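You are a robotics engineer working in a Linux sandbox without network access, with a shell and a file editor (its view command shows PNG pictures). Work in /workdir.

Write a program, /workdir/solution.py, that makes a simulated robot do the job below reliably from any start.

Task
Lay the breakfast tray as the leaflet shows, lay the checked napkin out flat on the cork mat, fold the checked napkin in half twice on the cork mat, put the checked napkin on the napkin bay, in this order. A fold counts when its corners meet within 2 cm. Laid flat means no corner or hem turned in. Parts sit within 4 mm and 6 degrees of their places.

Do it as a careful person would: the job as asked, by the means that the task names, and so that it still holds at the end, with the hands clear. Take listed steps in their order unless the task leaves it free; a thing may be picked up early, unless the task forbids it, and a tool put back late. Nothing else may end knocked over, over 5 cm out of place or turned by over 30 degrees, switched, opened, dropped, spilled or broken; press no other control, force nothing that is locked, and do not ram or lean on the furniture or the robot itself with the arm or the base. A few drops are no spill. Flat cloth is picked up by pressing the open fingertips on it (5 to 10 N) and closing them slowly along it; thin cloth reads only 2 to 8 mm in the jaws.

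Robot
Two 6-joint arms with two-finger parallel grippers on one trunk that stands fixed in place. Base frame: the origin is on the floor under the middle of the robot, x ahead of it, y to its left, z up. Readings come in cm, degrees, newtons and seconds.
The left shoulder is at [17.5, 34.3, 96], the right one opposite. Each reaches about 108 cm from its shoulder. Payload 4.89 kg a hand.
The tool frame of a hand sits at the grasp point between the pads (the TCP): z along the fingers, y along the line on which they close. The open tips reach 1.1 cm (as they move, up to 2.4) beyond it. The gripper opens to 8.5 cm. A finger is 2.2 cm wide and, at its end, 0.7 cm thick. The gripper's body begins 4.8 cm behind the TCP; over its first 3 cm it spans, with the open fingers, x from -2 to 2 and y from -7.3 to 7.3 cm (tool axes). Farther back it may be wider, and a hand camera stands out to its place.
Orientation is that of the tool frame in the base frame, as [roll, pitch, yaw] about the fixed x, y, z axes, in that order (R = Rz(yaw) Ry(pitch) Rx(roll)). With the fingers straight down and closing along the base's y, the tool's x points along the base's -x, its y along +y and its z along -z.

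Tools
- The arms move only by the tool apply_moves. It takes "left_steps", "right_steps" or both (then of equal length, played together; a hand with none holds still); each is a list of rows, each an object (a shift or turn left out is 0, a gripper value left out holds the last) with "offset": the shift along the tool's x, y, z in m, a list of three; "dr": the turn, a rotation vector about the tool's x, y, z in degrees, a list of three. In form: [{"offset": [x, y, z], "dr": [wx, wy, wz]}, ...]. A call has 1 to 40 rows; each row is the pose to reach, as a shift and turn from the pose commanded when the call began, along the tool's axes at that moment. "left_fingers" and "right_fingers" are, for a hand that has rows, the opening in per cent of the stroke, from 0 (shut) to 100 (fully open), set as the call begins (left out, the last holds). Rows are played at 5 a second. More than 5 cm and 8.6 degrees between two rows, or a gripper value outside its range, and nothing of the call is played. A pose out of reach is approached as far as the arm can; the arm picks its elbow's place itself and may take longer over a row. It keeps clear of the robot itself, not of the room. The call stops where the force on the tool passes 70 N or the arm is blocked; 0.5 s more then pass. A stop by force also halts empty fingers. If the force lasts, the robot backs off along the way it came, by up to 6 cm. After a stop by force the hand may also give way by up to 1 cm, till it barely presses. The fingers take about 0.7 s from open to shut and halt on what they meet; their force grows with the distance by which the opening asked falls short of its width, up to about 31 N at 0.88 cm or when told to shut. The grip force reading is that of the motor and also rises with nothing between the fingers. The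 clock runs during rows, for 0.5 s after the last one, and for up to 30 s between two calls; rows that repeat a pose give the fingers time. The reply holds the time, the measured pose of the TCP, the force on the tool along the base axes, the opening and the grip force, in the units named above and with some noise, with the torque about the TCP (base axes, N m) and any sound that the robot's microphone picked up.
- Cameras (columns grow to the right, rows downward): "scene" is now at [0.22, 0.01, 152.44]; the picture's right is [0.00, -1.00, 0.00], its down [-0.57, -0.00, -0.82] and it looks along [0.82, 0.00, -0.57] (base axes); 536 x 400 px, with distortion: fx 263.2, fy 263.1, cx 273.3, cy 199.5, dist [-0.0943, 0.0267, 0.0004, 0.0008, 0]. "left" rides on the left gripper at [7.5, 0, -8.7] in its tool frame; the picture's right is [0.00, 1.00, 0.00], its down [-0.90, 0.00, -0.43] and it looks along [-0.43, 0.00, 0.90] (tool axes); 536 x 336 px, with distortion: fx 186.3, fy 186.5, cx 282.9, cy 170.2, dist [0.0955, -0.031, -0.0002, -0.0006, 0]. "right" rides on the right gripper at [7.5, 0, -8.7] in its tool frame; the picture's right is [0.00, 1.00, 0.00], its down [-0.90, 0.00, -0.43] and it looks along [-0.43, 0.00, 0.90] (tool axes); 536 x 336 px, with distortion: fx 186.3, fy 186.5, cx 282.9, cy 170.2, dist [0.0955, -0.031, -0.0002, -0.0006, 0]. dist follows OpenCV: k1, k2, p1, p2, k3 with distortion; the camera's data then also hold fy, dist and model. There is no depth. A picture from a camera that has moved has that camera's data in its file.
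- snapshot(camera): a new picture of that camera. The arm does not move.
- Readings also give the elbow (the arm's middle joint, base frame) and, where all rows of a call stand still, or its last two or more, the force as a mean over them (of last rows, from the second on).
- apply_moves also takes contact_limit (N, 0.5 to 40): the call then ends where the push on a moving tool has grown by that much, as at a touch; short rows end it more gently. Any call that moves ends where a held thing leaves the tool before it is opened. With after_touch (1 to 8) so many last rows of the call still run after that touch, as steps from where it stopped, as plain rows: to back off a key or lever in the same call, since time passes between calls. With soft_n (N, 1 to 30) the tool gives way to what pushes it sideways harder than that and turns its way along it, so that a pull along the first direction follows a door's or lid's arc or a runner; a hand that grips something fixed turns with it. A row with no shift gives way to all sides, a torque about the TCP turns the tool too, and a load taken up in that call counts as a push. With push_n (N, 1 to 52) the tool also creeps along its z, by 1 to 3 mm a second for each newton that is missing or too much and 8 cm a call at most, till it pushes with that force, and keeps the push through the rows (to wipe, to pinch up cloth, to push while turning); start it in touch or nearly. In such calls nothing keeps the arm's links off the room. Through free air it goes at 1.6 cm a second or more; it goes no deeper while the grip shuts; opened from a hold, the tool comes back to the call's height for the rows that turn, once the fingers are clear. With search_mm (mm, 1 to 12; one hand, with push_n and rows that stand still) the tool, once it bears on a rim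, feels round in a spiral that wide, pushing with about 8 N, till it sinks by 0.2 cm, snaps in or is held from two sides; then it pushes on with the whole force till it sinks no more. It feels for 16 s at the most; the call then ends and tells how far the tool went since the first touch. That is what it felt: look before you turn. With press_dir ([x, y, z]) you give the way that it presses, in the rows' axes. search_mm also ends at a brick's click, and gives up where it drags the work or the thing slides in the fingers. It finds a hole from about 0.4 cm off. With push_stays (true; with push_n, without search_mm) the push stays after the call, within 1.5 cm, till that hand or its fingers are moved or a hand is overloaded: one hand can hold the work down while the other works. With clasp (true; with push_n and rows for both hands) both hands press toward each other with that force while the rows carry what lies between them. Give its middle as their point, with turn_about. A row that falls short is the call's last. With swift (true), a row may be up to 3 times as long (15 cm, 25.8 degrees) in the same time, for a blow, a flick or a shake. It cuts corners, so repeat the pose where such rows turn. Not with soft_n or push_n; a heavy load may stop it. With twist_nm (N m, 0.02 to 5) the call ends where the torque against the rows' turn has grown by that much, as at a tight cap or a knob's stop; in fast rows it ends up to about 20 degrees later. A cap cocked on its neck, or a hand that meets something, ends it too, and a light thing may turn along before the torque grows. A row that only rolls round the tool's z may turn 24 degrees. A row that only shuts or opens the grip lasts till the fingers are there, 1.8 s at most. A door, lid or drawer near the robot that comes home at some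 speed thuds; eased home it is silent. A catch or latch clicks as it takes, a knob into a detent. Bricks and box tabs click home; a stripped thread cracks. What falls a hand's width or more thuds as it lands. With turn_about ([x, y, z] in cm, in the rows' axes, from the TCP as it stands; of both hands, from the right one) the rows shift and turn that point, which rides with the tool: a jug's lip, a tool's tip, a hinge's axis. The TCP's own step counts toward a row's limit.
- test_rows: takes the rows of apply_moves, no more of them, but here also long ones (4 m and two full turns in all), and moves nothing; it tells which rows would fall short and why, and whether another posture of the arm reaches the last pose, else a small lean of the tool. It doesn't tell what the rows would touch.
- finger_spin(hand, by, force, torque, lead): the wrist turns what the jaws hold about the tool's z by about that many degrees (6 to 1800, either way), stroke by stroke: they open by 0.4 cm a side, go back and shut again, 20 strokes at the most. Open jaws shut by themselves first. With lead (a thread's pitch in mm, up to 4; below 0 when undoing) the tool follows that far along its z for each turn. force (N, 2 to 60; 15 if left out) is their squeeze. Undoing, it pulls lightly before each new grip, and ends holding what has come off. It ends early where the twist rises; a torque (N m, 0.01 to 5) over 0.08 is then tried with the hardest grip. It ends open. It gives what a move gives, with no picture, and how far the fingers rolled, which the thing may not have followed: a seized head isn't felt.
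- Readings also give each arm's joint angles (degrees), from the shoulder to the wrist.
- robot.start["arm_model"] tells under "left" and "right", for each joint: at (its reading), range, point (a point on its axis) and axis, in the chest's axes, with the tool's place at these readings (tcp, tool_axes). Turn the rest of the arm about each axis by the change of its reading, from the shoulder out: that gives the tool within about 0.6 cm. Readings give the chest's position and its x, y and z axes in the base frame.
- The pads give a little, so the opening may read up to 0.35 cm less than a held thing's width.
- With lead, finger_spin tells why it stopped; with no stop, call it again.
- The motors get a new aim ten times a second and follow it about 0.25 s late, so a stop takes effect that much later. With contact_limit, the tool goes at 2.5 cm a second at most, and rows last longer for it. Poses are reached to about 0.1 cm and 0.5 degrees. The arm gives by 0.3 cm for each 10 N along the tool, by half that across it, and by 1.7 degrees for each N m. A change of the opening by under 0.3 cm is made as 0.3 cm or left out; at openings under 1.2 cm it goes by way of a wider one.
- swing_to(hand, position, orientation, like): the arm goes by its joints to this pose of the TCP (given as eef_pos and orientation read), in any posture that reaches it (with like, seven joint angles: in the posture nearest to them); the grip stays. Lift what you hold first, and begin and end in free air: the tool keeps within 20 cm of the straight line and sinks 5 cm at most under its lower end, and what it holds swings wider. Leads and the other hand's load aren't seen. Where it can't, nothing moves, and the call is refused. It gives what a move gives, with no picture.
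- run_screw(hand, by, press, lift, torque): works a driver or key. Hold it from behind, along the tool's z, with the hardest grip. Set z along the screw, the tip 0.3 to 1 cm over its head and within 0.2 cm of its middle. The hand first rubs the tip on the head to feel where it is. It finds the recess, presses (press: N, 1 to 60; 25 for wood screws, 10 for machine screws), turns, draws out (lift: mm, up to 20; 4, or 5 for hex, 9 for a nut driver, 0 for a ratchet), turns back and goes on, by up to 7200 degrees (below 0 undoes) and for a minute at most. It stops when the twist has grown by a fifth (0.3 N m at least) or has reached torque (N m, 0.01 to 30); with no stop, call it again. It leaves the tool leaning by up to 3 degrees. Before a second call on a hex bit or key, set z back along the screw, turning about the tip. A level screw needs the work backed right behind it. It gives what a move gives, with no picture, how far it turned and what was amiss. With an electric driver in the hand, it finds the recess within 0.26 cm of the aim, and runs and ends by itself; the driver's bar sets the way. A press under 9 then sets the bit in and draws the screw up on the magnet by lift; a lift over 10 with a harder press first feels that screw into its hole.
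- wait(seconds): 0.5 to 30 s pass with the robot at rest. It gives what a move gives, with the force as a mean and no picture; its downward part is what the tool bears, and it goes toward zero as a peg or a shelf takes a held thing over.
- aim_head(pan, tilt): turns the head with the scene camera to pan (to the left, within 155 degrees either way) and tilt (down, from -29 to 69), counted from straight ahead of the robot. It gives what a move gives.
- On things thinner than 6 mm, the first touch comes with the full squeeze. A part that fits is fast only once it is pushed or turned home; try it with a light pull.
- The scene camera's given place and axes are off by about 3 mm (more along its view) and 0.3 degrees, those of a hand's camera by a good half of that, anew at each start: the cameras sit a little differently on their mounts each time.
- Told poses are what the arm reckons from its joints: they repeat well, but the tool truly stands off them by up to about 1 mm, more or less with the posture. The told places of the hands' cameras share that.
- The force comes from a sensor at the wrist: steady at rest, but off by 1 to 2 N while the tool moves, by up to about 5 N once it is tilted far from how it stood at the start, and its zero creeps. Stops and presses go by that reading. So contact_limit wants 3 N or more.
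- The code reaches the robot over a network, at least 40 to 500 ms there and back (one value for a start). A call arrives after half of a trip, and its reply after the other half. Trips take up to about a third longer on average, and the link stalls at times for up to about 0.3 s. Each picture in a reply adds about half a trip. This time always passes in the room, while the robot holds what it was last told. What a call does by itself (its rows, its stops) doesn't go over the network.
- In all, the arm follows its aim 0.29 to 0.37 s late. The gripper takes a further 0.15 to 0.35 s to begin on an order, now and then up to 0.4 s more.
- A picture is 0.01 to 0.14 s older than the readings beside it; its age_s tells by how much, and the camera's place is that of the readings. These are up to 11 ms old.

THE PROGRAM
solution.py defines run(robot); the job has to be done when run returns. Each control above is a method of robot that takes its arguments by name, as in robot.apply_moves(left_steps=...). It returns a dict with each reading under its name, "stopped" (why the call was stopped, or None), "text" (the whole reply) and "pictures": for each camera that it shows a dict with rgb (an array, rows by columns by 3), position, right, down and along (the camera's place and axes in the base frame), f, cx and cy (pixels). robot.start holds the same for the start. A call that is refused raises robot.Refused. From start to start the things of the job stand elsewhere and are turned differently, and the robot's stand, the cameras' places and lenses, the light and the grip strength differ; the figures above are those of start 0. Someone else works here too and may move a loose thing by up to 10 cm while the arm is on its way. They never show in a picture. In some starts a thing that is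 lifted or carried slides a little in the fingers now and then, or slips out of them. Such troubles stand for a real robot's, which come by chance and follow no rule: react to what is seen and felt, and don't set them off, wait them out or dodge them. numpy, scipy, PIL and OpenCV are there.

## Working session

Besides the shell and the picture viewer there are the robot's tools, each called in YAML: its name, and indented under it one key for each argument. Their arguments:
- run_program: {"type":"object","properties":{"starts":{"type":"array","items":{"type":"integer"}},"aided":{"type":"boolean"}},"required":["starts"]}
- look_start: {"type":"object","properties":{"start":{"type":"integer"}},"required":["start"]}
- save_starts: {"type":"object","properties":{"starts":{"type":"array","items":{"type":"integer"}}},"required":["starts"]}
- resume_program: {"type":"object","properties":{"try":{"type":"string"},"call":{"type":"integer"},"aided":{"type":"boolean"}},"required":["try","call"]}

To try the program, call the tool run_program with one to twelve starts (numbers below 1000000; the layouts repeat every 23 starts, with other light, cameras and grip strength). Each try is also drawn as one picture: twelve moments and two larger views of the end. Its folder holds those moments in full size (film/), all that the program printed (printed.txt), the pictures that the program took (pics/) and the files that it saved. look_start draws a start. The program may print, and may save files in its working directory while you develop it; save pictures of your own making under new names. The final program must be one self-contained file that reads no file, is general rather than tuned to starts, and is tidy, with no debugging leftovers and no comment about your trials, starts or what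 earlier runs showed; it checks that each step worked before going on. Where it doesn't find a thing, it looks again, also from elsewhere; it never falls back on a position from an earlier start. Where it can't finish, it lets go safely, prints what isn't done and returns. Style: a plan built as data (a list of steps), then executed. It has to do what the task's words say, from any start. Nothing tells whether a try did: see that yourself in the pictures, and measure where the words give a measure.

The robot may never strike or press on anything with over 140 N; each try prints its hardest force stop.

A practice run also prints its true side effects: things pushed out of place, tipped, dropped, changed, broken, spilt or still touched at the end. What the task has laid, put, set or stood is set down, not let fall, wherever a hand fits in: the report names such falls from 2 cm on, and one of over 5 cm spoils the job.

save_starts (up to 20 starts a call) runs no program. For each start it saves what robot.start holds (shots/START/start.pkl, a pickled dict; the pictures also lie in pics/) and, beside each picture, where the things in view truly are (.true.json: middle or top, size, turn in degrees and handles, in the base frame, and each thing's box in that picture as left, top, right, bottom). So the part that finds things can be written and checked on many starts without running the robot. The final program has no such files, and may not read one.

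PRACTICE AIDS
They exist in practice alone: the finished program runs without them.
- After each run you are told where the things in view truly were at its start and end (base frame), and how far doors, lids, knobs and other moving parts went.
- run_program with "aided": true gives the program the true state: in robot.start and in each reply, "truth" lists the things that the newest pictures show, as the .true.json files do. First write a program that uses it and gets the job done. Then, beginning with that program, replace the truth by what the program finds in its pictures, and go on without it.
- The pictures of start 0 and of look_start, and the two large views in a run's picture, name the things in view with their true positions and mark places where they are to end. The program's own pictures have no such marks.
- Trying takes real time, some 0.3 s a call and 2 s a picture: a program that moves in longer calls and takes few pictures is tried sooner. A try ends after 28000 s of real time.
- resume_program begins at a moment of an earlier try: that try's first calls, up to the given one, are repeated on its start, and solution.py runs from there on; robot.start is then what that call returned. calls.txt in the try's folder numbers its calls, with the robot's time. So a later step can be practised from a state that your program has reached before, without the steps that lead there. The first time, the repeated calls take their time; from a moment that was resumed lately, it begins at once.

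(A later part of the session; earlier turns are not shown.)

View /tmp/d.png

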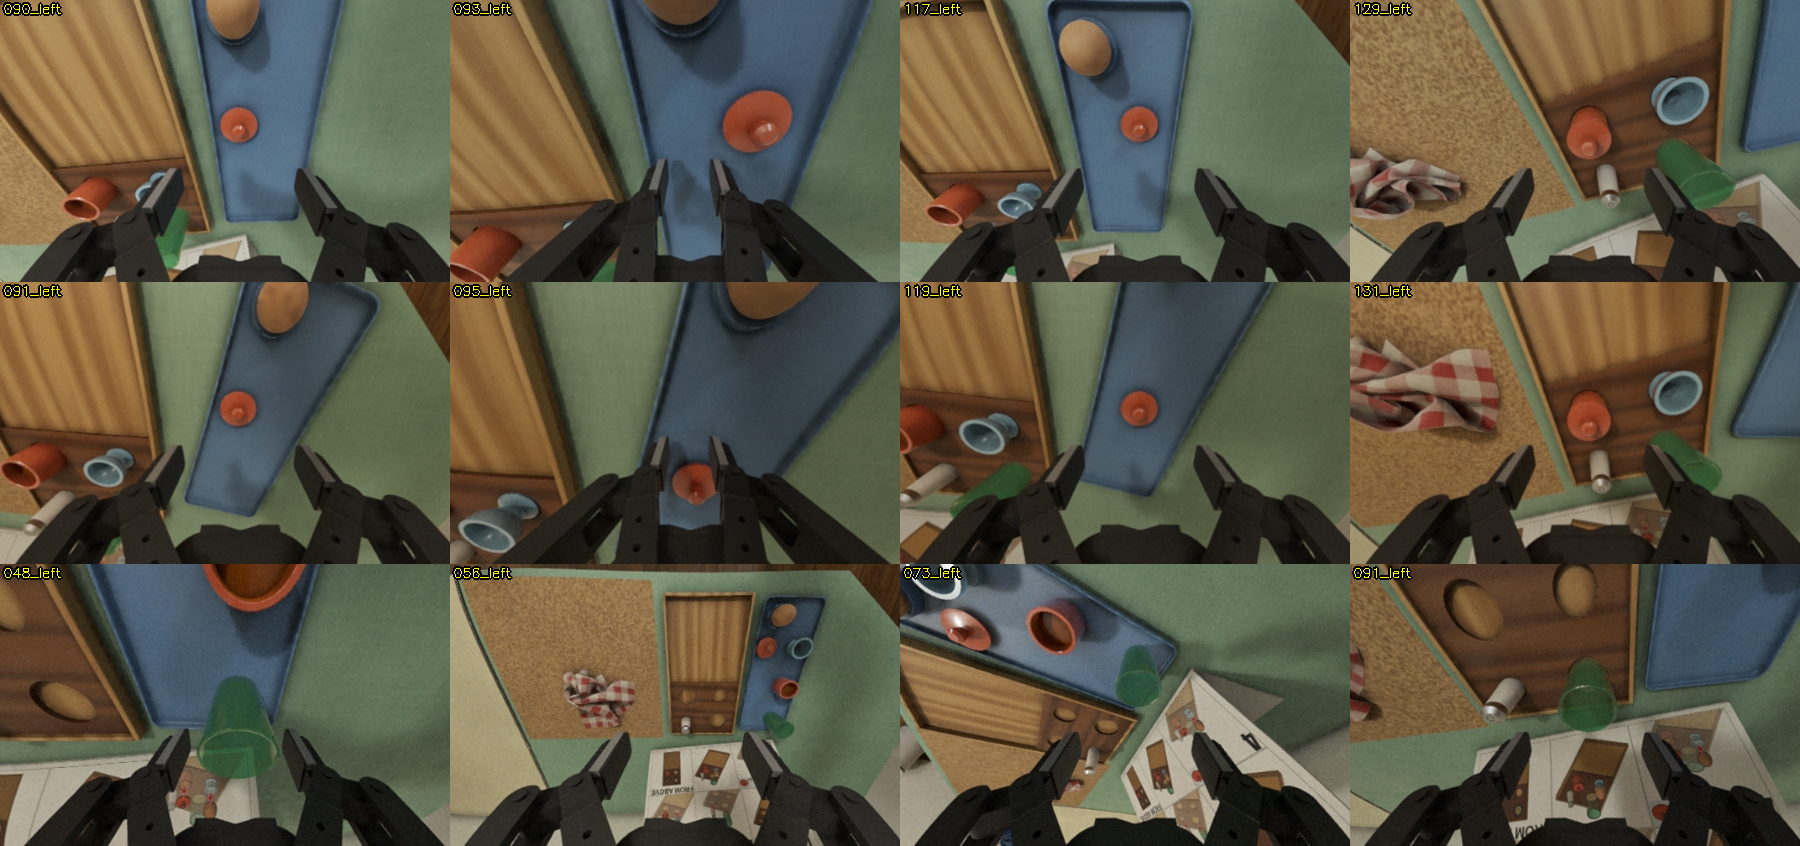

